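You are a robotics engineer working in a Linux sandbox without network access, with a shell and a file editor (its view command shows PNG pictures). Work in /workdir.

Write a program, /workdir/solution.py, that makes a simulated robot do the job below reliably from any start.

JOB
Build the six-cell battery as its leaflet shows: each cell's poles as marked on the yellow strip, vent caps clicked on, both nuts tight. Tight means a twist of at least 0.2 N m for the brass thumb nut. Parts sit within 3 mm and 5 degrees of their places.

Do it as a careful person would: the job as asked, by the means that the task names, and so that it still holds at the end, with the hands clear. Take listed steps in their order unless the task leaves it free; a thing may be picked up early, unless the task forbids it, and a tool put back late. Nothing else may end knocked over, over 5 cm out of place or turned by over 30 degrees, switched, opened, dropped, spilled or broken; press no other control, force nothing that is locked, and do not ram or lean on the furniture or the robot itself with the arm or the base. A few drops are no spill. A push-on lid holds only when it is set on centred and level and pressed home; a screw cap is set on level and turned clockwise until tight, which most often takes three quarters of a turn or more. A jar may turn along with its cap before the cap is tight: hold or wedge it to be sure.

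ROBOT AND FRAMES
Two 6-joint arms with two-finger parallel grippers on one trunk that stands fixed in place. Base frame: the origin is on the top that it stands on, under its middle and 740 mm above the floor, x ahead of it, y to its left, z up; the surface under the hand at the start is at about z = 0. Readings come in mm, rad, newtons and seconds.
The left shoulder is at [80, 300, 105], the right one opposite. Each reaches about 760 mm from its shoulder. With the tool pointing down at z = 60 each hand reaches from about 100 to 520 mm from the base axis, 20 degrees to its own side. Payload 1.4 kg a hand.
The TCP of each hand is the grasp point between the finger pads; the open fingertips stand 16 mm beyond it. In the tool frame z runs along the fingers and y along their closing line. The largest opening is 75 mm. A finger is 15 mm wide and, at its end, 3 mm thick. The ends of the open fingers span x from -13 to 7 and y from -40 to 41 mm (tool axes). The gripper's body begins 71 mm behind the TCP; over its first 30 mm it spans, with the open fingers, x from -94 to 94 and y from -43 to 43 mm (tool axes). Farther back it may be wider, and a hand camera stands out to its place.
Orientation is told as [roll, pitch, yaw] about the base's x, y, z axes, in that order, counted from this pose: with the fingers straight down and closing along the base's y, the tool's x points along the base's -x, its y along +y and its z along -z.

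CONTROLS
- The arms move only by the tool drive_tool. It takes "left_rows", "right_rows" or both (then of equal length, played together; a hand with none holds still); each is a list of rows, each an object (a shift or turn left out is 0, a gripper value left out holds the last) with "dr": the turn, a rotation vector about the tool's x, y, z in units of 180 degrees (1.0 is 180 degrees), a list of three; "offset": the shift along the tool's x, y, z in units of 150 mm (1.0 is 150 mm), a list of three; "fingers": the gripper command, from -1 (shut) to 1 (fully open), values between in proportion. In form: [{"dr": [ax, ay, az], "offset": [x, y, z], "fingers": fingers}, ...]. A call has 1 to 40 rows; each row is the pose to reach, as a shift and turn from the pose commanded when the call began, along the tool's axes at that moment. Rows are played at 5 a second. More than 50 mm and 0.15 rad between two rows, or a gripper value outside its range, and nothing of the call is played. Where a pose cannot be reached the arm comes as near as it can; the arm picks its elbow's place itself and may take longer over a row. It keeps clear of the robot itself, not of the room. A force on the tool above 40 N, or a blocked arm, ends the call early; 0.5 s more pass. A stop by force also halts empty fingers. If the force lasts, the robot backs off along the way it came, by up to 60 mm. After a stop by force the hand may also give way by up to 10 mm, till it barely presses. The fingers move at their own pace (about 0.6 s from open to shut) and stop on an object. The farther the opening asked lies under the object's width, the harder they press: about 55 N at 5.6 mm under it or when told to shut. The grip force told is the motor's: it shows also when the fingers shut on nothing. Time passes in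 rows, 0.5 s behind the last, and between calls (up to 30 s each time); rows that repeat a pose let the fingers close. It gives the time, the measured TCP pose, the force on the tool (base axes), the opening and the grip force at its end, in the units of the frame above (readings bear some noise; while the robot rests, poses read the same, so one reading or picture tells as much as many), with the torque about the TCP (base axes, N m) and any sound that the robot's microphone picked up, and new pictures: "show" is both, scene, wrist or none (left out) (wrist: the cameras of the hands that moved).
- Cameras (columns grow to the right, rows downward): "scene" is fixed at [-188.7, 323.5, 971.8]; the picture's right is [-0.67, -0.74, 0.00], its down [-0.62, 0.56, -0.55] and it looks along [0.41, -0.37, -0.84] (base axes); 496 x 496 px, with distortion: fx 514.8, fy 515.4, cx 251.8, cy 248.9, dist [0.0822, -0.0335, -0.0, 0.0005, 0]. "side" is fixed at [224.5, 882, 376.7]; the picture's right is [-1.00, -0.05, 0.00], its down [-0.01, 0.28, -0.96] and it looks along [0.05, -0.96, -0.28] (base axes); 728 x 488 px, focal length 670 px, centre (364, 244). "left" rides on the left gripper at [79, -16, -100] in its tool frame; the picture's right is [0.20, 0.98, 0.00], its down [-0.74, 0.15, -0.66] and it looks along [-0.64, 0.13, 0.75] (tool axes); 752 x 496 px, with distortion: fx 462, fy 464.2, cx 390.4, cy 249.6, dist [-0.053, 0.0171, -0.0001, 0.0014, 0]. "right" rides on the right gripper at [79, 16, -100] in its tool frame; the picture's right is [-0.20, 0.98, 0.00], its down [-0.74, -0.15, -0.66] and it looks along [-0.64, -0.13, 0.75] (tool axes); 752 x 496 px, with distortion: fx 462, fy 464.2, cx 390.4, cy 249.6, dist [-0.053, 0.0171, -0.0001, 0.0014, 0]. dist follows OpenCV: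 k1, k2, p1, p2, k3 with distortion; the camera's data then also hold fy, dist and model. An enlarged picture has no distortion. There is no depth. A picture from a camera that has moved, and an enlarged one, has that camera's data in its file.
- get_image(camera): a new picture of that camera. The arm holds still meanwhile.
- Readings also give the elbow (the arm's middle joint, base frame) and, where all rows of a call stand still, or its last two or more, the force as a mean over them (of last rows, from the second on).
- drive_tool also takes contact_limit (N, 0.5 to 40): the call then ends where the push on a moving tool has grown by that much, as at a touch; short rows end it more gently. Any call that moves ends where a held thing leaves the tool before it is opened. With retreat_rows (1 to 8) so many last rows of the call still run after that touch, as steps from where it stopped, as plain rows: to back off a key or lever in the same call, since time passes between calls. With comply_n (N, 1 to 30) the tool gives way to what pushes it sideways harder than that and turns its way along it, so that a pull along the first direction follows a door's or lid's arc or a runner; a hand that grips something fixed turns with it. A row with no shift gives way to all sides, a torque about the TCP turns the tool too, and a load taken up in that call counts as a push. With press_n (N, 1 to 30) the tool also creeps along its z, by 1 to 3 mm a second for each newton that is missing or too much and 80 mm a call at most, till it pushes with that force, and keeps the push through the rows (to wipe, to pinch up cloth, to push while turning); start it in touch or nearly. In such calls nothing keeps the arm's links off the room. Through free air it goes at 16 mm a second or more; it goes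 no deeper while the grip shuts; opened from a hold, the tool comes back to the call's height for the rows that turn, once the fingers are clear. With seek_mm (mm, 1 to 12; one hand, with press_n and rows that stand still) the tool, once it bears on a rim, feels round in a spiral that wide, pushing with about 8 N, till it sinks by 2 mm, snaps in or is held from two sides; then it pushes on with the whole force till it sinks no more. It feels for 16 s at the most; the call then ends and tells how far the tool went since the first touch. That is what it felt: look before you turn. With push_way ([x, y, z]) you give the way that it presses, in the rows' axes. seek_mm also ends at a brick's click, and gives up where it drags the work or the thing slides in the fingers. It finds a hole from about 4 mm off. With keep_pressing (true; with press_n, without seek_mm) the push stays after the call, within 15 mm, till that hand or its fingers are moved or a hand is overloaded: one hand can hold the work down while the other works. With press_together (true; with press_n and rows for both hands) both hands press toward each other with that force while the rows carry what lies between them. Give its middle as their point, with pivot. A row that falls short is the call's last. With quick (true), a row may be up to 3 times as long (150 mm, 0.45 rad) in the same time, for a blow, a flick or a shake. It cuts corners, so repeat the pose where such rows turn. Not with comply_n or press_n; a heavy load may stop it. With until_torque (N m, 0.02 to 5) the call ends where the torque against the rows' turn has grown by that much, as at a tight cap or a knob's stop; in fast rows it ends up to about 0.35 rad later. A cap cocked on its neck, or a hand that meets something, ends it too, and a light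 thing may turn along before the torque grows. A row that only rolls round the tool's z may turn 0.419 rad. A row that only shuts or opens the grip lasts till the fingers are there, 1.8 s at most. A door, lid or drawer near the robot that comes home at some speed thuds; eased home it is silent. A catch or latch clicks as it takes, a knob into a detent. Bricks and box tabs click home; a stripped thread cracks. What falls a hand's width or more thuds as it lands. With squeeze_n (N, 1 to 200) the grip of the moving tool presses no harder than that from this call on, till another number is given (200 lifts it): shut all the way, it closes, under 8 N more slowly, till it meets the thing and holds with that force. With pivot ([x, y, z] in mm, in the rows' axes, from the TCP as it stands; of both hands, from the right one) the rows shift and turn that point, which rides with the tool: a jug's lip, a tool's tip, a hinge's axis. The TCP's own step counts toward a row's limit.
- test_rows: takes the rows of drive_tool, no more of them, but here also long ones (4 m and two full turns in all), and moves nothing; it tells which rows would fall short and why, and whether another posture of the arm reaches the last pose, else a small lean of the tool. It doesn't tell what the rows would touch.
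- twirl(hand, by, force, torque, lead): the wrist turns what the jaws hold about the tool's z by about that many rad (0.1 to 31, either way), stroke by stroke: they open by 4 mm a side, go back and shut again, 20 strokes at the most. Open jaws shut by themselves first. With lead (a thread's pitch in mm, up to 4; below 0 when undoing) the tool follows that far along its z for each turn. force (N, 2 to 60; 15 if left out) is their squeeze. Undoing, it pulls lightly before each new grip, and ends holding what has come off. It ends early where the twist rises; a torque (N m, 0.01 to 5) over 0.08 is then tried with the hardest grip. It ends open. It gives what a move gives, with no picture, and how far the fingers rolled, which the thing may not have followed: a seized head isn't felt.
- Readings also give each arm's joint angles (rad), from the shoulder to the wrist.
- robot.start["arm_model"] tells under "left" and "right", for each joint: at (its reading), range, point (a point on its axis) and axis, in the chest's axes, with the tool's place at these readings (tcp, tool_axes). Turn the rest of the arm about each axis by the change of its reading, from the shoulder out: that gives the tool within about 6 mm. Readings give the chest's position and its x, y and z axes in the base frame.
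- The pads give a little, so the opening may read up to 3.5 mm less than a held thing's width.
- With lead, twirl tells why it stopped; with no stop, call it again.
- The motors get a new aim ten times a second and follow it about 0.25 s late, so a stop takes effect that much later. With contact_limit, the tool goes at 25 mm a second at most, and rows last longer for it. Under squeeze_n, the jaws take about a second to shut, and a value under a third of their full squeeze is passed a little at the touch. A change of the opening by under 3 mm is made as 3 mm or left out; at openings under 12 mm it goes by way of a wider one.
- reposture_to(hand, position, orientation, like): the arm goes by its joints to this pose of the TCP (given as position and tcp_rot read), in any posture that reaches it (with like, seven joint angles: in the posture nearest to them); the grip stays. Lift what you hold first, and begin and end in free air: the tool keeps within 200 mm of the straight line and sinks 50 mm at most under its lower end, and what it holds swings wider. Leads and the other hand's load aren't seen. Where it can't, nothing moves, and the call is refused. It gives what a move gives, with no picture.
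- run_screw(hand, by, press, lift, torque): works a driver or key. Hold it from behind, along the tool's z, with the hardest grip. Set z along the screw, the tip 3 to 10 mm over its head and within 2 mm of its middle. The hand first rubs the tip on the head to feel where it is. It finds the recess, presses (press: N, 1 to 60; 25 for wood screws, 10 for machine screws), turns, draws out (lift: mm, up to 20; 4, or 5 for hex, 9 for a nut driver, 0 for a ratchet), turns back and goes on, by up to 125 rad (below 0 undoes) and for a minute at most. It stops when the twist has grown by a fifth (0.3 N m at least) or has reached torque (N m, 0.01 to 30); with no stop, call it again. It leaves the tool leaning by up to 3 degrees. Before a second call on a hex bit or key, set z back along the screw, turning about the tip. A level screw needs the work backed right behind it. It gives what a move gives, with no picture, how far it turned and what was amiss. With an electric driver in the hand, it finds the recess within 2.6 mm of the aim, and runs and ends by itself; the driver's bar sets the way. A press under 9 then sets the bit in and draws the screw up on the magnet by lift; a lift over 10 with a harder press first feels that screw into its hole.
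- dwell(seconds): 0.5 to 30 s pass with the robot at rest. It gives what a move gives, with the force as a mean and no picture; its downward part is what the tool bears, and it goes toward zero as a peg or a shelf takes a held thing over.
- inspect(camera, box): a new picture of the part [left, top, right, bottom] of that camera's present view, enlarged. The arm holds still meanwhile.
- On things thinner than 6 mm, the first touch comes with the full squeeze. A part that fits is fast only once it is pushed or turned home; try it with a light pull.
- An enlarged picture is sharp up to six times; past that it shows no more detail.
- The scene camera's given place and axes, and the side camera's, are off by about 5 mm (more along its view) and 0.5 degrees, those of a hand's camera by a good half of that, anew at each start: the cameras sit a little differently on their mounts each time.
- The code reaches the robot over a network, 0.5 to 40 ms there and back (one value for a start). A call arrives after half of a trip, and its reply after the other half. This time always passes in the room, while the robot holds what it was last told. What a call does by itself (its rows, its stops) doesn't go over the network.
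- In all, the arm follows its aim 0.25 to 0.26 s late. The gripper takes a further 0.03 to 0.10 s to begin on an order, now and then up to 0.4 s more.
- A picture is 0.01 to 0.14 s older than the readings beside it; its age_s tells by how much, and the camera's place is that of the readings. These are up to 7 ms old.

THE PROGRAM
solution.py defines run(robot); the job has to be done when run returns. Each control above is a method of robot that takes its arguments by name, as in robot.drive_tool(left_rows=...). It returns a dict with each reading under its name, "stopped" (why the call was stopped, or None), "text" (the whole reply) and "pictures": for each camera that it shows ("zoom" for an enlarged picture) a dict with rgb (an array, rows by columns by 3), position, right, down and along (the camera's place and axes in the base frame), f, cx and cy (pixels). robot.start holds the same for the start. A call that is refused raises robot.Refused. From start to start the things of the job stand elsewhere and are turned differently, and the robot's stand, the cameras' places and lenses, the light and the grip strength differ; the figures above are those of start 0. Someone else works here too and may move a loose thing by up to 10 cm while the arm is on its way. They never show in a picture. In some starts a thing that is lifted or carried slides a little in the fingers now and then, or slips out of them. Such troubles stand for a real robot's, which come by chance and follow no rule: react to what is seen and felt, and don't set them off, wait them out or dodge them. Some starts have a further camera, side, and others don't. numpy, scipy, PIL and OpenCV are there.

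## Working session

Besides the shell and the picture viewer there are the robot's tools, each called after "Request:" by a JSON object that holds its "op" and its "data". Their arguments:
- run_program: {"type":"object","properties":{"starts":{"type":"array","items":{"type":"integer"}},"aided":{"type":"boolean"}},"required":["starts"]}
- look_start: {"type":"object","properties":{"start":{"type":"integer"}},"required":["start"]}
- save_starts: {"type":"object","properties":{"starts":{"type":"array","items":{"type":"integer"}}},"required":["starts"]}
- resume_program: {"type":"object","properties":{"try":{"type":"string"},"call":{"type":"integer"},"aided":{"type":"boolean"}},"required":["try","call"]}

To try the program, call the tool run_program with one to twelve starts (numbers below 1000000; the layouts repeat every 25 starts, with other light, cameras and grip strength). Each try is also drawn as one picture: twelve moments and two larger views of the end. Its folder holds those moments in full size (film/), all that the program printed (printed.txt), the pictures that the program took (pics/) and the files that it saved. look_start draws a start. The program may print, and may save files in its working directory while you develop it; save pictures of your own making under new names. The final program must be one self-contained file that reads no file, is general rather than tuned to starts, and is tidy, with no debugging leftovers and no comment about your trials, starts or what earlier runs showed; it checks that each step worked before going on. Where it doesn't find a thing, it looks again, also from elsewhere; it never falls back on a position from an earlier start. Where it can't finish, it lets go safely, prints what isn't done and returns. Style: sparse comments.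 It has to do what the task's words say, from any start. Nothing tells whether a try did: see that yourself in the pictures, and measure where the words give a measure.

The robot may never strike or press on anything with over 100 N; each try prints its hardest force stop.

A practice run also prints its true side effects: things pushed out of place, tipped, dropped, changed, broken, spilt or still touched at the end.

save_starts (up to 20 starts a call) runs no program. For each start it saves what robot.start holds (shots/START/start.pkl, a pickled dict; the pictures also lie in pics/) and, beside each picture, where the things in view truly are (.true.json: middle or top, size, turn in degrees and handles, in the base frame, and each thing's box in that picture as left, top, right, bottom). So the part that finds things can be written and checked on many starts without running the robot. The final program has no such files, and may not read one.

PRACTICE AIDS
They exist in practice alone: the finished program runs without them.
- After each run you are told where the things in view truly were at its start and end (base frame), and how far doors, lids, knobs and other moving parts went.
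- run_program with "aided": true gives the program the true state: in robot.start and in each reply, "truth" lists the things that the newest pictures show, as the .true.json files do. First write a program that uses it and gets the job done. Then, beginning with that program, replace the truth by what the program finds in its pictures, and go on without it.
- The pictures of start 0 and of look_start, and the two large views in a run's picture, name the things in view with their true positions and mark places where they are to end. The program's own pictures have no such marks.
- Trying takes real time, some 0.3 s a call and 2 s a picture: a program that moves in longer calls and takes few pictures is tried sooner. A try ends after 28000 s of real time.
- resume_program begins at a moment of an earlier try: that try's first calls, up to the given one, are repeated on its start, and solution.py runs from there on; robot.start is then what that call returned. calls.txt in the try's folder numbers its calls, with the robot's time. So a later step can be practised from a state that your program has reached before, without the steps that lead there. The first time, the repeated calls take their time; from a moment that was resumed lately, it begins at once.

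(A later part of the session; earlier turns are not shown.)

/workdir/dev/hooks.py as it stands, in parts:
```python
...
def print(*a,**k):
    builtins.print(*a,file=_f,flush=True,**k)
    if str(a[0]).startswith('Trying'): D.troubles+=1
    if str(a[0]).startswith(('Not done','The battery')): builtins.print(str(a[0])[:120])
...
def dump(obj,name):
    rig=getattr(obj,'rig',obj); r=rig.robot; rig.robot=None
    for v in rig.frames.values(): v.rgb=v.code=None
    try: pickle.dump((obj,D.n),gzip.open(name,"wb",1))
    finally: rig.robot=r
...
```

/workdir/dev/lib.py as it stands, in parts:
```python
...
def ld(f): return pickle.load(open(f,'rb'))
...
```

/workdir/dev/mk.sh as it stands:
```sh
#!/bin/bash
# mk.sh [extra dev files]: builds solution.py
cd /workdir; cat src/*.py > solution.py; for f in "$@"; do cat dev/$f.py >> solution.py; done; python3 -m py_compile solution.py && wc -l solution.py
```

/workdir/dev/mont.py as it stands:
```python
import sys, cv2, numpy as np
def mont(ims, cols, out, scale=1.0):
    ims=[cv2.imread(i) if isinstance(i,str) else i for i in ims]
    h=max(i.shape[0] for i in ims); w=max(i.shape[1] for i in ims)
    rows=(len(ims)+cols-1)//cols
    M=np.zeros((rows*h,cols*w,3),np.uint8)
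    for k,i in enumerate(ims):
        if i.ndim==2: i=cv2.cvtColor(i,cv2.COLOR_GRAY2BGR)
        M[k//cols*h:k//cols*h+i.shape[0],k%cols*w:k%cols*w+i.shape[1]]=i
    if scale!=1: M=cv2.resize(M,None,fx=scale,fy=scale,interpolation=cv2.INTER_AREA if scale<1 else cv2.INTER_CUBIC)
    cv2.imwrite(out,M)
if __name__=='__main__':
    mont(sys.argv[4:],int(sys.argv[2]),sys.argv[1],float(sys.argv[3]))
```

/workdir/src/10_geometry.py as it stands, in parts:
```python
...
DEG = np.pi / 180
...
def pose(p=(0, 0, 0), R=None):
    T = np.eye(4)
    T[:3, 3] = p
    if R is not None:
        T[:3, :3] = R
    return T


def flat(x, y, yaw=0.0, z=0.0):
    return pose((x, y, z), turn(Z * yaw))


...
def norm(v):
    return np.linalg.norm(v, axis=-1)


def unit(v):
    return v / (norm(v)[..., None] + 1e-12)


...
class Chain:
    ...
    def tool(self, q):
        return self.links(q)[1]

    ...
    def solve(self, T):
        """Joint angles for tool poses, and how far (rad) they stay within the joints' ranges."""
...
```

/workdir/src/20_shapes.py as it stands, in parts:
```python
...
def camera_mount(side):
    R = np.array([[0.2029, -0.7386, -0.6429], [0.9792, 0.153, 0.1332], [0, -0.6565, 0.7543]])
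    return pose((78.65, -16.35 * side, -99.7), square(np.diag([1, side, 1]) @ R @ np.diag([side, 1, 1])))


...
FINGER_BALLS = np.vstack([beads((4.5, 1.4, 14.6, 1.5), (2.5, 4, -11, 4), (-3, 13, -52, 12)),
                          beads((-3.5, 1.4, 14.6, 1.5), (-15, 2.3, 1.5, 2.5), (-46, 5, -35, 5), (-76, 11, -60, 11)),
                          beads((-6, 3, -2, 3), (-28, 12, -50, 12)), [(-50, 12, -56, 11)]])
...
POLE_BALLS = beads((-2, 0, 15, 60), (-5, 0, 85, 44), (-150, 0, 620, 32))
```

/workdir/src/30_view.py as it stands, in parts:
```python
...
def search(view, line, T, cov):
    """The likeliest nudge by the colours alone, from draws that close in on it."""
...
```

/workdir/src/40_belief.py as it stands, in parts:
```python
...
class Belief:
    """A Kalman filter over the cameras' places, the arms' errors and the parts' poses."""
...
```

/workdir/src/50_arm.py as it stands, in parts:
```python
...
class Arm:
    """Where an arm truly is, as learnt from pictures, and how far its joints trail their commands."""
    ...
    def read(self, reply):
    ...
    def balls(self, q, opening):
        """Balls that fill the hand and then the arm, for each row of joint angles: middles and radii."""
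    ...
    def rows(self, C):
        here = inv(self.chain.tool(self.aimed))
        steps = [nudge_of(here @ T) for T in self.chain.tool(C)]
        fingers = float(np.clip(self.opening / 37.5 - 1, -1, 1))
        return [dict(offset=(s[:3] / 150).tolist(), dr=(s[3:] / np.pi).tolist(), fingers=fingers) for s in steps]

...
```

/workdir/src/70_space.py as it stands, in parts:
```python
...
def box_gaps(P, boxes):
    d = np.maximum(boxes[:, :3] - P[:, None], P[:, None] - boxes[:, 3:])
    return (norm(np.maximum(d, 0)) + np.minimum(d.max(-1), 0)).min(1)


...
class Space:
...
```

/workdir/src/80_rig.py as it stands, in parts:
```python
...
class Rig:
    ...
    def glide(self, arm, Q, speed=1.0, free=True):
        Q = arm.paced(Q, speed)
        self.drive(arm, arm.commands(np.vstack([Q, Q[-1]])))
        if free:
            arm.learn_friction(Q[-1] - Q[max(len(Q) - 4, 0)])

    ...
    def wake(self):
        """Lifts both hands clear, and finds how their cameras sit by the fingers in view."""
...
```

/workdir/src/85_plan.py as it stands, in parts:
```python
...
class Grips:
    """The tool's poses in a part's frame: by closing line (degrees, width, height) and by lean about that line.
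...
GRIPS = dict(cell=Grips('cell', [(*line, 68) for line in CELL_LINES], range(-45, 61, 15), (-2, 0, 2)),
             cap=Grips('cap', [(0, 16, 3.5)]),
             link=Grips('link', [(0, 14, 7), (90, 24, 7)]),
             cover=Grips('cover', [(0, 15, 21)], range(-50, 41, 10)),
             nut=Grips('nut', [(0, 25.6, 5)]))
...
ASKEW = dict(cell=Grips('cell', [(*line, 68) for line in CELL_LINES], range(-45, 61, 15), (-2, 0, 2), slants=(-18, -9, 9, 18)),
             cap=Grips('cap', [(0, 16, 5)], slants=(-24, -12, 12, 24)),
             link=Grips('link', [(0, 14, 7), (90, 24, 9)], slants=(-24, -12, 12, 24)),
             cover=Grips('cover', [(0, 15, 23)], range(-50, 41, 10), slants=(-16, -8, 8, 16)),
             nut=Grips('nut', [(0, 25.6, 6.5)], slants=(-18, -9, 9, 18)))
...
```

```bash
cd /workdir/dev; export OMP_NUM_THREADS=1; cat > t47.py <<'E'
from lib import *
import collections
S,OK=ld('self.pkl')
start=ld('../shots/1/start.pkl'); B=Belief(); arm=Arm(B,start,'right')
def parts(Q):
    P,r=arm.balls(Q,40.); hand=len(r)-14
    upper=(norm(P[:, :hand, None] - P[:, None, -6:]) - r[-6:]).min(2)-r[:hand]
    foot=box_gaps((abs(P[:, :hand] - arm.chain.base * (1, 1, 0))).reshape(-1, 3), Space.FOOT).reshape(len(P), -1)-r[:hand]
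    pole=(norm(P[:,:,None]-POLE_BALLS[:,:3])-POLE_BALLS[:,3]).min(2)-r
    return upper,foot,pole
A=parts(S); G=np.array([a.min(1) for a in A]); G[2]+=0; w=(G+np.array([[0],[0],[12]])).argmin(0)
pc=[0,5,25,50,75,95,99,100]
for k,n in enumerate(('upper','foot','pole')):
    m=w==k; print(n,m.sum(),np.percentile(G[k,m],pc))
    b=A[k][m].argmin(1)
    for i,c in collections.Counter(b.tolist()).most_common(8): print('   ball',i,c,np.percentile(G[k,m][b==i],[5,50,95]))
print(len(FINGER_BALLS)); print(np.c_[np.arange(len(FINGER_BALLS)),FINGER_BALLS]); print(np.c_[np.arange(len(arm.body))+2*len(FINGER_BALLS),arm.body])
E
python3 t47.py
```

```text
upper 643 [-11.6   -7.63  -3.89  -0.81   2.11   7.07   9.55  14.99]
   ball 85 393 [-8.24 -2.82  3.85]
   ball 67 32 [-1.64  3.75  8.04]
   ball 64 27 [-2.63  2.    8.22]
   ball 72 24 [-1.44  1.79  7.74]
   ball 41 22 [-1.46  2.01  5.47]
   ball 9 16 [-1.04  2.43  6.58]
   ball 75 14 [-4.7  -1.78  5.31]
   ball 77 11 [-7.83 -4.42  0.58]
foot 127 [-26.04  -8.31  -3.67  -0.47   2.87   7.46   9.1   11.06]
   ball 85 17 [-17.53  -4.82   3.67]
   ball 0 15 [-5.95  0.    4.98]
   ball 32 15 [-6.5   0.84  5.54]
   ball 42 6 [-1.36  0.79  4.22]
   ball 10 6 [-4.57 -0.57  7.32]
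   ball 39 5 [-4.23 -0.58  2.61]
   ball 24 4 [ 7.24  7.55 10.56]
   ball 56 4 [-6.54  1.83  7.76]
pole 172 [-38.13 -28.19 -23.04 -18.68 -14.11  -8.81  -3.57   5.77]
   ball 86 74 [-31.27 -21.6  -11.13]
   ball 24 17 [-16.75 -12.17  -3.74]
   ball 85 11 [-30.2  -23.77 -19.31]
   ball 67 9 [-21.29 -15.52  -9.83]
   ball 56 8 [-15.37 -12.65  -5.64]
   ball 0 5 [-21.78 -13.89 -10.5 ]
   ball 42 5 [-24.04 -23.27 -19.62]
   ball 12 3 [-17.8  -16.41 -13.4 ]
32
[[  0.     4.5    1.4   14.6    1.5 ]
 [  1.     4.1    1.92   9.48   2.  ]
 [  2.     3.7    2.44   4.36   2.5 ]
 [  3.     3.3    2.96  -0.76   3.  ]
 [  4.     2.9    3.48  -5.88   3.5 ]
 [  5.     2.5    4.   -11.     4.  ]
 [  6.     1.12   6.25 -21.25   6.  ]
 [  7.    -0.25   8.5  -31.5    8.  ]
 [  8.    -1.62  10.75 -41.75  10.  ]
 [  9.    -3.    13.   -52.    12.  ]
 [ 10.    -3.5    1.4   14.6    1.5 ]
 [ 11.    -6.38   1.62  11.32   1.75]
 [ 12.    -9.25   1.85   8.05   2.  ]
 [ 13.   -12.12   2.07   4.78   2.25]
 [ 14.   -15.     2.3    1.5    2.5 ]
 [ 15.   -19.43   2.69  -3.71   2.86]
 [ 16.   -23.86   3.07  -8.93   3.21]
 [ 17.   -28.29   3.46 -14.14   3.57]
 [ 18.   -32.71   3.84 -19.36   3.93]
 [ 19.   -37.14   4.23 -24.57   4.29]
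 [ 20.   -41.57   4.61 -29.79   4.64]
 [ 21.   -46.     5.   -35.     5.  ]
 [ 22.   -56.     7.   -43.33   7.  ]
 [ 23.   -66.     9.   -51.67   9.  ]
 [ 24.   -76.    11.   -60.    11.  ]
 [ 25.    -6.     3.    -2.     3.  ]
 [ 26.   -10.4    4.8  -11.6    4.8 ]
 [ 27.   -14.8    6.6  -21.2    6.6 ]
 [ 28.   -19.2    8.4  -30.8    8.4 ]
 [ 29.   -23.6   10.2  -40.4   10.2 ]
 [ 30.   -28.    12.   -50.    12.  ]
 [ 31.   -50.    12.   -56.    11.  ]]
[[  64.    -76.    -34.    -74.     15.  ]
 [  65.    -76.    -11.33  -74.     15.  ]
 [  66.    -76.     11.33  -74.     15.  ]
 [  67.    -76.     34.    -74.     15.  ]
 [  68.    -44.    -34.    -74.     15.  ]
 [  69.    -44.    -11.33  -74.     15.  ]
 [  70.    -44.     11.33  -74.     15.  ]
 [  71.    -44.     34.    -74.     15.  ]
 [  72.    -12.    -34.    -74.     15.  ]
 [  73.    -12.    -11.33  -74.     15.  ]
 [  74.    -12.     11.33  -74.     15.  ]
 [  75.    -12.     34.    -74.     15.  ]
 [  76.    -44.      0.   -105.     34.  ]
 [  77.    -44.      0.   -147.5    34.  ]
 [  78.    -44.      0.   -190.     34.  ]
 [  79.    -78.      0.    -98.     20.  ]
 [  80.     -5.      4.   -120.     11.  ]
 [  81.     11.75    6.5  -117.5    10.75]
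 [  82.     28.5     9.   -115.     10.5 ]
 [  83.     45.25   11.5  -112.5    10.25]
 [  84.     62.     14.   -110.     10.  ]
 [  85.     85.     17.   -107.     21.  ]]
```

```bash
cd /workdir/dev; export OMP_NUM_THREADS=1; cat > r_probe.py <<'E'
def own(arm,Q):
    P,r=arm.balls(Q,30.); hand=len(r)-14
    upper=(norm(P[:, :hand, None] - P[:, None, -6:]) - r[-6:]).min(2)-r[:hand]
    foot=box_gaps((abs(P[:, :hand] - arm.chain.base * (1, 1, 0))).reshape(-1, 3), Space.FOOT).reshape(len(P), -1)-r[:hand]
    pole=(norm(P[:,:,None]-POLE_BALLS[:,:3])-POLE_BALLS[:,3]).min(2)-r
    return np.array([upper.min(1),foot.min(1),pole.min(1)+18]).T
def run(robot):
    rig=Rig(robot); rig.wake(); rig.arms[1].mount.T=camera_mount(-1); out=[]; rng=np.random.default_rng(0)
    arm=Arm(Belief(),robot.start,'right'); real=rig.arms[1]
    G=Grips('cap',[(0,16,5)],(-60,-50,-40,-30,-20,-10,0,15,30,43),slants=(-40,-30,-20,-10,0,10,20,30,40))
    turns=np.array([flat(0,0,a*DEG) for a in range(0,360,10)])
    for p,slew,most in (((130,-338),-0.5,200),((134,-303),0,200),((100,0),1.2,150),((75,-40),1.2,150),((-10,-291),2.4,300)):
        q0=np.r_[slew,-0.3,1.75,1.2,0,0]; rig.glide(real,[np.r_[real.q[0],-.5,1.7,1.2,0,0],np.r_[slew,-.5,1.7,1.2,0,0],q0])
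        Ts=(flat(*p)@turns[:,None]@G.poses).reshape(-1,4,4); Q,room=arm.chain.solve(Ts); ok=np.nonzero(room>.03)[0]
        g=own(arm,Q[ok]).min(1); ok=ok[(g>-14)&(g<12)]; print(p,len(ok),(g>0).sum(),g.max())
        for i in rng.permutation(ok)[:most]:
            d=unit((Ts[i][:3,3]-(arm.chain.base if abs(p[1])>100 else 0))*(1,1,0))
            L=np.array([pose(k*(50*d+25*Z))@Ts[i] for k in np.linspace(1,-.3,27)]); Ql,rl=arm.chain.solve(L)
            if rl[:21].min()<0.005: continue
            mid=np.r_[Ql[0,0],q0[1:4],Ql[0,4:]]
            C=np.vstack([np.linspace(real.aimed,mid,6)[1:],np.linspace(mid,Ql[0],7)[1:-1],Ql])
            try: r=robot.test_rows(right_rows=real.rows(C))
            except robot.Refused as e: print('ref',e); continue
            out.append((p,C,r['text']))
    pickle.dump(out,open('probe.pkl','wb'))
E
./mk.sh hooks r_probe
```

```text
2580 solution.py
```

Request:
{"op": "run_program", "data": {"starts": [1], "aided": true}}

```text
start 1: the program ran to its end; ended at 70 s after 934 calls; force stops 0; side effects: none; picture: runs/035_start1/film.png
truly, at the start (base frame, mm): blue cell carrier middle [345.0, -173.0, 72.0], turned -90.0 degrees; wet cell middle [222.0, -9.0, 53.0], turned -160.0 degrees; wet cell middle [150.0, -108.0, 53.0], turned -32.0 degrees; wet cell middle [329.0, 51.0, 53.0], turned 160.0 degrees; wet cell middle [366.0, 236.0, 53.0], turned -53.0 degrees; wet cell middle [537.0, 120.0, 53.0], turned 100.0 degrees; wet cell middle [454.0, 46.0, 53.0], turned -135.0 degrees; cell link middle [242.0, -274.0, 12.0], turned -96.0 degrees; cell link middle [224.0, -369.0, 12.0], turned -140.0 degrees; cell link middle [194.0, -489.0, 12.0], turned 94.0 degrees; cell link middle [118.0, -536.0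, 12.0], turned 76.0 degrees; cell link middle [286.0, -442.0, 12.0], turned -57.0 degrees; clear cover middle [465.0, -186.0, 20.0], turned -104.0 degrees; vent cap middle [192.0, -546.0, 8.0], turned -26.0 degrees; vent cap middle [393.0, -521.0, 8.0], turned -9.0 degrees; vent cap middle [501.0, -519.0, 8.0], turned 84.0 degrees
truly, at the end (base frame, mm): blue cell carrier middle [345.0, -173.0, 72.0], turned -90.0 degrees; wet cell middle [222.0, -9.0, 53.0], turned -160.0 degrees; wet cell middle [150.0, -108.0, 53.0], turned -32.0 degrees; wet cell middle [329.0, 51.0, 53.0], turned 160.0 degrees; wet cell middle [366.0, 236.0, 53.0], turned -53.0 degrees; wet cell middle [537.0, 120.0, 53.0], turned 100.0 degrees; wet cell middle [454.0, 46.0, 53.0], turned -135.0 degrees; cell link middle [242.0, -274.0, 12.0], turned -96.0 degrees; cell link middle [224.0, -369.0, 12.0], turned -140.0 degrees; cell link middle [194.0, -489.0, 12.0], turned 94.0 degrees; cell link middle [118.0, -536.0, 12.0], turned 76.0 degrees; cell link middle [286.0, -442.0, 12.0], turned -57.0 degrees; clear cover middle [465.0, -186.0, 20.0], turned -104.0 degrees; vent cap middle [192.0, -546.0, 8.0], turned -26.0 degrees; vent cap middle [393.0, -521.0, 8.0], turned -9.0 degrees; vent cap middle [501.0, -519.0, 8.0], turned 84.0 degrees
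```

```bash
cd /workdir/dev; export OMP_NUM_THREADS=1; cat ../runs/035_start1/log.txt | head; cat > t48.py <<'E'
from lib import *
import re,collections
exec(open('r_probe.py').read())
out=ld('../runs/035_start1/probe.pkl'); start=ld('../shots/1/start.pkl'); arm=Arm(Belief(),start,'right')
by=collections.defaultdict(list); S=[];OK=[]
for p,C,t in out:
    m=re.search(r'\(row (\d+): ([^;]*); short by ([\d.]+) mm and ([\d.]+)',t); k=int(m.group(1))-1 if m else 37
    if m and 'meet' not in m.group(2): by[p].append((-1,m.group(2),k)); continue
    by[p].append((k,C[30],own(arm,C[30:31])[0]))
    if m and k>11: S.append((C[k-1]+C[k])/2 if float(m.group(3))<5 else C[k-1])
    OK+=list(C[10:k-2:2])
for p,l in by.items():
    print(p,len(l),collections.Counter(x[1] for x in l if x[0]<0),'early',sum(0<=x[0]<=11 for x in l),'ok',sum(x[0]>32 for x in l))
    for k,q,g in sorted([x for x in l if x[0]>=0],key=lambda x:-x[0])[:7]:
        T=arm.chain.tool(q); print('   ',k,q,g.round(1),'tilt %.0f slant %.0f'%(np.degrees(np.arcsin(-T[2,0])),np.degrees(np.arcsin(T[2,1]))))
S=np.array(S); G=own(arm,S); w=G.argmin(1)
for k in range(3): print(k,(w==k).sum(),np.percentile(G[w==k,k],[0,5,25,50,75,95,100]))
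pickle.dump((S,np.array(OK)),open('self2.pkl','wb'))
E
python3 t48.py
```

```text
(130, -338) 562 691 25.761987370683315
(134, -303) 571 675 28.735898384862224
(100, 0) 276 963 54.83702329965014
(75, -40) 413 999 39.88157755648173
(-10, -291) 365 340 24.516283142591703
(130, -338) 186 Counter() early 3 ok 46
    37 [-1.01  0.11  2.44  1.2   0.41  0.85] [  5.7  12.7 250.4] tilt -8 slant 40
    37 [-1.09  0.57  2.26  1.32  0.39  0.59] [  8.    5.6 250.8] tilt -36 slant 40
    37 [ 0.23  0.27  2.42  1.2  -0.44 -0.6 ] [  6.5  24.7 214.4] tilt -23 slant -40
    37 [-0.57  0.49  2.22  1.31  0.07  0.16] [  6.1  17.1 246. ] tilt -49 slant 10
    37 [-0.12  0.33  2.32  1.23 -0.23 -0.27] [  4.5  21.8 239. ] tilt -37 slant -20
    37 [-0.74  0.51  2.23  1.31  0.19  0.3 ] [  7.4  15.9 248.1] tilt -46 slant 20
    37 [-0.43  0.32  2.3   1.24 -0.07 -0.18] [  8.5  17.1 244.1] tilt -39 slant -10
(134, -303) 191 Counter() early 6 ok 37
    37 [-0.52  0.11  2.45  1.21  0.38  0.88] [  9.3  27.2 245.4] tilt -8 slant 40
    37 [ 0.65  0.48  2.33  1.27 -0.37 -0.39] [  4.6  20.7 199.4] tilt -42 slant -30
    37 [ 0.15 -0.19  2.53  1.13 -0.21 -0.57] [ 11.4  24.3 202.9] tilt -9 slant -20
    37 [-0.52  0.2   2.41  1.22  0.37  0.78] [  9.1  29.2 245.3] tilt -15 slant 40
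    37 [-0.57  0.02  2.48  1.14  0.15 -0.26] [  8.1  18.2 246.1] tilt -30 slant 0
    37 [ 0.59  0.33  2.38  1.22 -0.35 -0.4 ] [  4.2  22.4 202.8] tilt -34 slant -30
    37 [-0.6   0.23  2.41  1.19  0.17 -0.21] [ 10.8  18.1 246.4] tilt -40 slant -0
(100, 0) 142 Counter() early 13 ok 22
    37 [ 1.25  0.39  1.83  1.04  0.14 -0.89] [193.1 161.3   9.2] tilt -10 slant -0
    37 [ 1.23 -0.28  2.76 -0.03  0.11 -1.44] [88.  83.3  7. ] tilt -0 slant 40
    37 [ 1.33 -0.1   2.4   0.41 -0.03 -1.02] [155.9 119.7   8.8] tilt 14 slant 20
    37 [ 1.23 -0.31  2.9  -0.21  0.11 -1.85] [59.9 55.8  7.4] tilt -15 slant 40
    37 [ 1.51 -0.19  2.51  0.29 -0.35 -1.16] [137.3 112.7   6.2] tilt 28 slant 20
    37 [ 1.29  0.2   2.02  0.91 -0.   -1.47] [187.7 146.3   5.5] tilt -0 slant 0
    37 [ 1.19 -0.26  2.75  0.06  0.18 -1.85] [87.7 78.5 10.9] tilt -17 slant 30
(75, -40) 145 Counter() early 39 ok 19
    37 [ 1.04 -0.02  2.45  0.47  0.86  0.56] [69.6 10.  29.4] tilt 36 slant 30
    37 [ 1.43  0.37  1.84  1.34 -0.12 -1.93] [154.1 129.3  10.7] tilt 14 slant -20
    37 [ 1.33 -0.28  2.55  0.52  0.02 -1.5 ] [113.9  73.4   5.2] tilt 0 slant 20
    37 [ 1.12 -0.09  2.46  0.43  0.65  0.2 ] [51.2  5.8 27.2] tilt 26 slant 30
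    37 [ 1.36  0.53  1.7   1.43 -0.02 -1.54] [169.4 133.6   4.5] tilt -0 slant -30
    37 [0.97 0.   2.52 0.34 0.95 0.35] [60.1 -6.1 29.6] tilt 31 slant 40
    37 [ 1.32 -0.49  2.8   0.29  0.03 -1.81] [62.7 41.3  8.7] tilt -9 slant 30
(-10, -291) 255 Counter({'joint 4 at its end (1 is at the shoulder)': 39, 'joint 6 at its end (1 is at the shoulder)': 5}) early 5 ok 32
    37 [ 2.74  0.45  2.28  1.28  0.09 -0.08] [ 11.   17.  162.8] tilt -50 slant 0
    37 [ 2.93 -0.1   2.5   1.13 -0.05 -0.35] [  6.7  17.6 184.2] tilt -20 slant -10
    37 [ 2.95  0.29  2.34  1.23 -0.03 -0.23] [  9.5  19.3 189.9] tilt -39 slant -10
    37 [2.87 0.49 2.26 1.3  0.14 0.34] [  6.6  21.8 185.7] tilt -46 slant 20
    37 [2.58 0.32 2.36 1.25 0.33 0.72] [ 10.9  22.9 137.9] tilt -23 slant 40
    37 [2.69 0.53 2.26 1.31 0.24 0.48] [  9.   19.9 148.6] tilt -42 slant 30
    37 [2.99 0.5  2.25 1.31 0.1  0.37] [  9.8  24.4 201.4] tilt -46 slant 20
0 407 [-10.47  -6.39  -2.08   3.88   7.26   9.64  12.36]
1 151 [-10.71  -4.86  -0.52   2.71   5.06   8.47  13.47]
2 193 [-12.13  -4.86   6.35  11.97  17.25  21.05  28.95]
```

```bash
cd /workdir/dev; export OMP_NUM_THREADS=1; cat > t49.py <<'E'
from lib import *
import collections
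from scipy.optimize import minimize
exec(open('r_probe.py').read())
start=ld('../shots/1/start.pkl'); arm=Arm(Belief(),start,'right')
S1,OK1=ld('self.pkl'); S2,OK2=ld('self2.pkl'); S=np.vstack([S1,S2]); OK=np.vstack([OK1,OK2])[::2]
def pre(Q):
    P,r=arm.balls(Q,35.); return P,r
def gap(x,D,full=False):
    P,r=D; hand=len(r)-14; r=r.copy(); r[85]+=x[0]; r[76:79]+=x[9]; r[64:76]+=x[10]; r[86]+=x[11]
    Ph=P[:,:hand]
    upper=(norm(Ph[:,:,None]-P[:,None,-6:])-r[-6:]-x[1:7]).min(2)-r[:hand]
    foot=box_gaps((abs(Ph-arm.chain.base*(1,1,0))).reshape(-1,3),np.array([[-99,-199,-50,38+x[7],108+x[12],54+x[8]]])).reshape(len(P),-1)-r[:hand]
    pole=(norm(P[:,:,None]-POLE_BALLS[:,:3])-POLE_BALLS[:,3]-np.interp(POLE_BALLS[:,2],(15,85,300),x[13:16])).min(2)-r
    return np.array([upper.min(1),foot.min(1),pole.min(1)])
A=pre(S); x=np.r_[np.zeros(13),-8,-12,-15]
def cost(x): return np.abs(gap(x,A).min(0)).clip(0,12).mean()+.002*x@x/10
r=minimize(cost,x,method='Powell',options=dict(maxfev=700,xtol=.3,ftol=.003)); print(r.x.round(1),r.fun)
G=gap(r.x,A)
for k in range(3): m=G.argmin(0)==k; print(k,m.sum(),np.percentile(G[k,m],[0,5,25,50,75,95,99,100]))
print(POLE_BALLS)
x=r.x
for n in (12,24,36):
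  for name,G in (('plain',GRIPS['cap']),('askew',ASKEW['cap'])):
    turns=np.array([flat(0,0,a*2*np.pi/n) for a in range(n)]); o=[]
    for p in ((130,-338),(134,-303),(-10,-291)):
        Ts=(flat(*p)@turns[:,None]@G.poses).reshape(-1,4,4); Q,room=arm.chain.solve(Ts); Q2,r2=arm.chain.solve(pose(17*Z)@Ts); ok=np.minimum(room,r2)>.06
        g=np.minimum(gap(x,pre(Q[ok])),gap(x,pre(Q2[ok]))).min(0); i=np.argsort(-g)[:3]; o.append((g[i].round(),G.tilts[np.nonzero(ok)[0][i]%len(G.poses)]))
    print(n,name,o)
E
python3 t49.py
```

```text
[ -9.1   5.9   6.6   5.4   0.   -0.    0.    2.8   2.8  -8.5  -3.6  -5.7  -2.9   3.9  -5.3 -16.2] 3.143976327060195
0 1068 [-8.34 -5.18 -2.22 -0.05  2.18  6.01  8.73 11.82]
1 255 [-19.67  -6.54  -2.33  -0.11   2.41   6.15   9.63  13.15]
2 370 [-16.17  -9.36  -4.09  -0.18   2.98   8.32  11.14  15.46]
[[  -2.     0.    15.    60. ]
 [  -5.     0.    85.    44. ]
 [ -19.5    0.   138.5   42.8]
 [ -34.     0.   192.    41.6]
 [ -48.5    0.   245.5   40.4]
 [ -63.     0.   299.    39.2]
 [ -77.5    0.   352.5   38. ]
 [ -92.     0.   406.    36.8]
 [-106.5    0.   459.5   35.6]
 [-121.     0.   513.    34.4]
 [-135.5    0.   566.5   33.2]
 [-150.     0.   620.    32. ]]
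12 plain [(array([8., 8., 5.]), array([-45, -45, -30])), (array([12., 11.,  2.]), array([-45, -45, -45])), (array([8., 7., 3.]), array([-45, -45, -30]))]
12 askew [(array([22., 17., 14.]), array([-45, -30, -45])), (array([26., 18., 18.]), array([-45, -45, -45])), (array([14., 13., 13.]), array([-45, -30, -45]))]
24 plain [(array([10.,  8.,  8.]), array([-45, -45, -45])), (array([14., 12., 11.]), array([-45, -45, -45])), (array([10.,  8.,  7.]), array([-45, -45, -45]))]
24 askew [(array([22., 18., 17.]), array([-45, -30, -45])), (array([26., 22., 21.]), array([-45, -30, -45])), (array([14., 13., 13.]), array([-45, -30, -45]))]
36 plain [(array([11.,  9.,  8.]), array([-45, -45, -45])), (array([14., 13., 12.]), array([-45, -45, -45])), (array([9., 9., 8.]), array([-45, -45, -45]))]
36 askew [(array([22., 19., 19.]), array([-45, -30, -45])), (array([26., 23., 23.]), array([-45, -30, -45])), (array([16., 14., 13.]), array([-45, -45, -30]))]
```

```bash
cd /workdir; export OMP_NUM_THREADS=1; grep -B12 -A14 "^Trying" runs/034_start109/log.txt | cut -c1-190; echo; grep -B9 -A10 "^Trying" runs/034_start111/log.txt | cut -c1-190; grep -B8 -A8 "not under" runs/034_start108/log.txt | cut -c1-190
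```

```text
   look 159 W car=86 cel=75 cel=88 cov=86
   settle 159 0 [ 0.  -0.2 -0.4  0.1 -1.2 -0.6] -> [ 0.  -0.2 -0.4  0.1 -1.2 -0.6] True
   look 162 W car=74 cel=73 cel=62 cov=93
  insert 157-162 0.4s cell 6 True off [1.28 0.49 0.67 0.14] rel [-1.27 -0.07  0.49] F [2.5 1.2 2.3] q [0.39 0.22 1.7  1.09 0.27 1.06]
   look 166 W car=88 cel=79 cel=91 cov=87
  check 165-167 0.2s cell 6 off [0.47 0.23 0.15 0.14] rel [ 0.37 -0.29  0.23]
ADVANCE 167 t=516 cpu=268 done 4 things 22
  choose 167-167 0.2s cost 4.5 right cell at [511.  16.] -> ['cell 2', 'cell 4']
   look 169 W cel=82 nut!20
   look 171 W cel=78
   settle 171 1 [-1.5  1.2 -4.9 -0.3  0.7  0.3] -> [ 0.  -0.5  4.8 -0.3 -0.7 -0.1] True
   settle 173 6 [ 0.6  0.  11.8  0.6 -1.3  0. ] -> [-1.5 -0.7 -4.4 -0.2 -0.4  0. ] False
Trying again: the fingers did not get round the cell
RECOVER 179 530.2 [('right', array([511.,  14.,  89.]), 73.8)]
   look 181 W cel=83 nut!20 nut!18 nut!14
ADVANCE 181 t=534 cpu=269 done 4 things 22
  choose 181-181 0.2s cost 5.7 right cell at [318. 127.] -> ['cell 2', 'cell 4']
   look 183 W cel=82 cel=75 cel!20
   look 185 W cel=71 cel=76
   settle 185 1 [ 1.8  2.  -1.8  0.2 -0.1 -0.4] -> [-0.3 -1.  -2.8 -0.7  0.3  0.1] True
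   settle 187 0 [ 0.8  0.2 -0.6  0.1 -0.1  0.1] -> [ 0.8  0.2 -0.6  0.1 -0.1  0.1] True
  hold 188-188 0.0s w 51.8 q [ 1.05  0.57  1.27  0.81 -0.2  -0.44]
   look 190 W cel=65 cel=75 cel!24 cel!26
  take 181-190 1.4s w 51.8 in hand [39.95  0.32 74.85] [-0.5  -0.   -0.86]
   look 192 W car!0 cel=78 cel!0 cel!0 cov=78 lin!0 lin!0
   look 194 W car=75 cel=72 cel!0 cel=90
   settle 194 3 [-1.8 -1.2 -2.4 -0.6 -0.4  0.2] -> [ 0.  -0.6 -2.  -0.5 -0.1  0.7] True

   look 51 W car=76 cov=78 cel=82 cel=82 cel=73 lin=81 cel=67
   look 53 W car=73 cov=75 cel=75 cel=72
   settle 53 1 [-1.4 -2.3  4.6 -1.1  0.2 -0.1] -> [-0.5 -0.1  1.7  0.   0.2 -0.3] True
   settle 55 1 [ 1.5  1.3  1.4  0.  -0.2  0.3] -> [-0.3 -0.  -0.2 -0.   0.4 -0.1] True
  hold 57-57 0.0s w 51.7 q [-0.82 -0.26  2.26  0.66 -0.03  0.04]
   look 59 W car=70 cel=72 cov=68
  take 49-59 1.3s w 51.7 in hand [41.51 -0.48 73.94] [-0.51  0.01 -0.86]
  route 59-59 0.9s margin 10
   look 61 W car=50 cel=68 cov=82 cel=71 lin=82 lin=92 lin=75
Trying again: no free way for the left arm
RECOVER 61 170.6 [('left', array([374., 184., 164.]), 51.7)]
   look 63 W car=64 cel=72 cov=98 cel=70 lin=88 lin=92 lin=91
ADVANCE 63 t=174 cpu=77 done 0 things 22
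  route 63-63 0.6s margin 10
   look 65 W car=57 cel=73 cov=91 cel=71 lin=84 lin=90 lin=72
  route 65-65 0.8s margin 5
   look 67 W car=65 cov=87 cel=71 cel=68
   settle 67 6 [ 1.2 -0.2  4.7 -0.7 -1.7  0. ] -> [ 0.  -0.5  1.9 -0.7 -1.2 -0. ] True
   look 74 W car=69 cov=87 cel=73 cel=71
   settle 74 0 [-0.1 -1.1  2.3 -0.8 -1.2 -0.1] -> [-0.1 -1.1  2.3 -0.8 -1.2 -0.1] False
  insert 218-227 0.4s cell 2 True off [0.34 0.64 0.26 0.05] rel [-0.33 -0.08  0.64] F [ 2.7 -0.9  3. ] q [-0.78  0.42  1.47  0.81 -0.36 -0.54]
   look 231 W car=78 cel=77 cel=89 cov=91
  check 230-232 0.2s cell 2 off [0.74 0.51 0.36 0.03] rel [ 0.69 -0.28  0.51]
ADVANCE 232 t=384 cpu=53 done 6 things 22
  choose 232-232 2.3s cost 2.6 left cap at [212. -75.] -> ['vent cap 1', 'vent cap 2', 'vent cap 3', 'vent cap 4', 'vent cap 5', 'vent cap 6']
   look 234 W car=69 cel=65 cel=77 cov!64 lin=75 cel=80 cap=89
   forget cap [211.52 -74.97   0.  ]
   look 236 W car=67 lin=94 lin=79 cap!3
Trying again: the cap is not under the hand
RECOVER 236 394.2 [('left', array([208., -77.,  40.]), 37.6)]
   found cap [ 221. -139.] z 8 up [-0. -0.  1.] 0.94 call 238
   look 238 W car=72 cel=65 cel=81 cov=84 cel=57 lin=90 cel!0 cap=94
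ADVANCE 238 t=396 cpu=57 done 6 things 22
  choose 238-238 2.3s cost 2.6 left cap at [ 221. -139.] -> ['vent cap 1', 'vent cap 2', 'vent cap 3', 'vent cap 4', 'vent cap 5', 'vent cap 6']
   look 240 W lin=85 lin=79 cap=92 cap=89 lin=90 cap=84 cap=87
   look 242 W lin=90 lin=89 cap=92 cap=86
   settle 242 0 [-1.6 -0.6  1.1 -0.2  0.2 -0.2] -> [-1.6 -0.6  1.1 -0.2  0.2 -0.2] True
```

```bash
cd /workdir; export OMP_NUM_THREADS=1; sed -n '/STOP 40/,/ADVANCE/p' runs/034_start110/log.txt | cut -c1-190; sed -n '/STOP 170/,/RECOVER 256/p' runs/034_start110/log.txt | grep -v "look\|settle" | cut -c1-190
```

```text
   STOP 40 stopped in row 5 (right hand): the held thing left the tool; the commanded pose is now the measured one
Trying again: the right arm was stopped: stopped in row 5 (right hand): the held thing left the tool; the commanded pose is now the measured one
RECOVER 40 69.1 [('right', array([179., -17., 183.]), 0.0)]
   forget cell [180.57 -15.03  98.16]
   found cap [317.  57.] z 42 up [-0.77  0.12 -0.62] 0.74 call 44
   look 44 W car=83 cov=87 cel=66 cel=66 cel=71 cel=68 nut=86 cel!20 lin!23 cap=67 cap=62 cap=47 cap=74 cel!12 cel!27 cel!33 cel!29
   found cell [181. -13.] z 53 up [ 0. -0.  1.] 0.72 call 46
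   look 46 W car=78 cov=84 cel=73 cel=69 cel=52 lin=82 cap=85 cap=82 cap!0 cel=75 cel!21
   forget cap [322.72  58.07  46.54]
   found cap [ 194. -415.] z 8 up [0. 0. 1.] 0.85 call 49
   look 49 W car=76 cov=84 cel=63 cel=68 cel=55 nut=82 lin=86 cap!46 lin=76 cap=69 cap!37 cap=55 cap=65 cap!40 cap=50 cap=52 cap=85
ADVANCE 49 t=102 cpu=39 done 0 things 22
   STOP 170 stopped in row 6 (left hand): the held thing left the tool; the commanded pose is now the measured one
Trying again: the left arm was stopped: stopped in row 6 (left hand): the held thing left the tool; the commanded pose is now the measured one
RECOVER 170 275.4 [('left', array([558., 211., 160.]), 0.0)]
   forget cell [566.33 211.78  75.3 ]
   found cell [619. 249.] z 16 up [ 1.  0. -0.] 0.74 call 176
ADVANCE 178 t=291 cpu=59 done 4 things 22
  choose 178-178 2.5s cost 5.7 left cell at [317. 336.] -> [('a free spot', 200.0, -10.0, 0)]
  hold 184-184 0.0s w 31.8 q [ 0.12 -0.13  2.11  0.96 -0.04 -0.25]
  take 178-186 0.9s w 31.8 in hand [20.17  0.14 81.35] [-0.27 -0.   -0.96]
  check 194-196 0.4s a free spot off [ 2.11 -0.    0.    0.05] rel [ 0.32  2.08 -0.  ]
ADVANCE 196 t=320 cpu=64 done 4 things 22
  choose 196-196 0.5s cost 2.3 right cell at [199.  -8.] -> ['cell 4', 'cell 6']
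  hold 203-203 0.0s w 51.6 q [ 1.2   0.08  1.88  0.9  -0.08 -0.42]
  take 196-205 1.6s w 51.6 in hand [19.71 -0.13 82.63] [-0.26  0.   -0.97]
  insert 209-216 0.4s cell 6 True off [0.86 0.54 0.4  0.3 ] rel [-0.63 -0.59  0.54] F [1.2 0.7 4.3] q [0.54 0.17 1.74 1.06 0.25 1.02]
  check 219-221 0.3s cell 6 off [0.52 0.14 0.26 0.14] rel [-0.4   0.33  0.14]
ADVANCE 221 t=359 cpu=68 done 5 things 22
  choose 221-221 1.4s cost -0.8 left cell at [574. 222.] -> [('a free spot', 152.0, 42.0, 90)]
  hold 231-231 0.0s w 51.6 q [-0.17  0.94  0.89  0.94  0.34  0.58]
  take 221-233 0.6s w 51.6 in hand [ 40.69  -0.13 -16.26] [-0.86  0.    0.51]
  check 241-243 0.3s a free spot off [0.38 0.38 0.19 0.  ] rel [-0.    0.38  0.38]
ADVANCE 243 t=398 cpu=71 done 5 things 22
  choose 243-243 6.8s cost -6.8 right cell at [152.  42.] -> [('a free spot', 250.0, 0.0, 0)]
Trying again: no free way for the right arm
RECOVER 244 410.3 []
ADVANCE 244 t=410 cpu=79 done 5 things 22
  choose 244-244 4.7s cost -4.8 right cell at [152.  42.] -> [('a free spot', 250.0, 0.0, 0)]
Trying again: no free way for the right arm
RECOVER 244 410.3 []
ADVANCE 244 t=410 cpu=86 done 5 things 22
  choose 244-244 3.8s cost -1.8 right cell at [152.  42.] -> [('a free spot', 241.0, -0.0, 10)]
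  route 244-244 0.7s margin 10
  route 246-246 0.2s margin 13
Trying again: the right arm fell short of its aim
RECOVER 250 435.9 [('right', array([121.,  -2.,  45.]), 73.8)]
ADVANCE 252 t=438 cpu=92 done 5 things 22
  choose 252-252 4.6s cost -2.8 right cell at [152.  42.] -> [('a free spot', 250.0, 0.0, 0)]
  route 255-255 0.2s margin 13
Trying again: the right arm fell short of its aim
RECOVER 256 451.6 [('right', array([120.,  -2.,  74.]), 59.7)]
```

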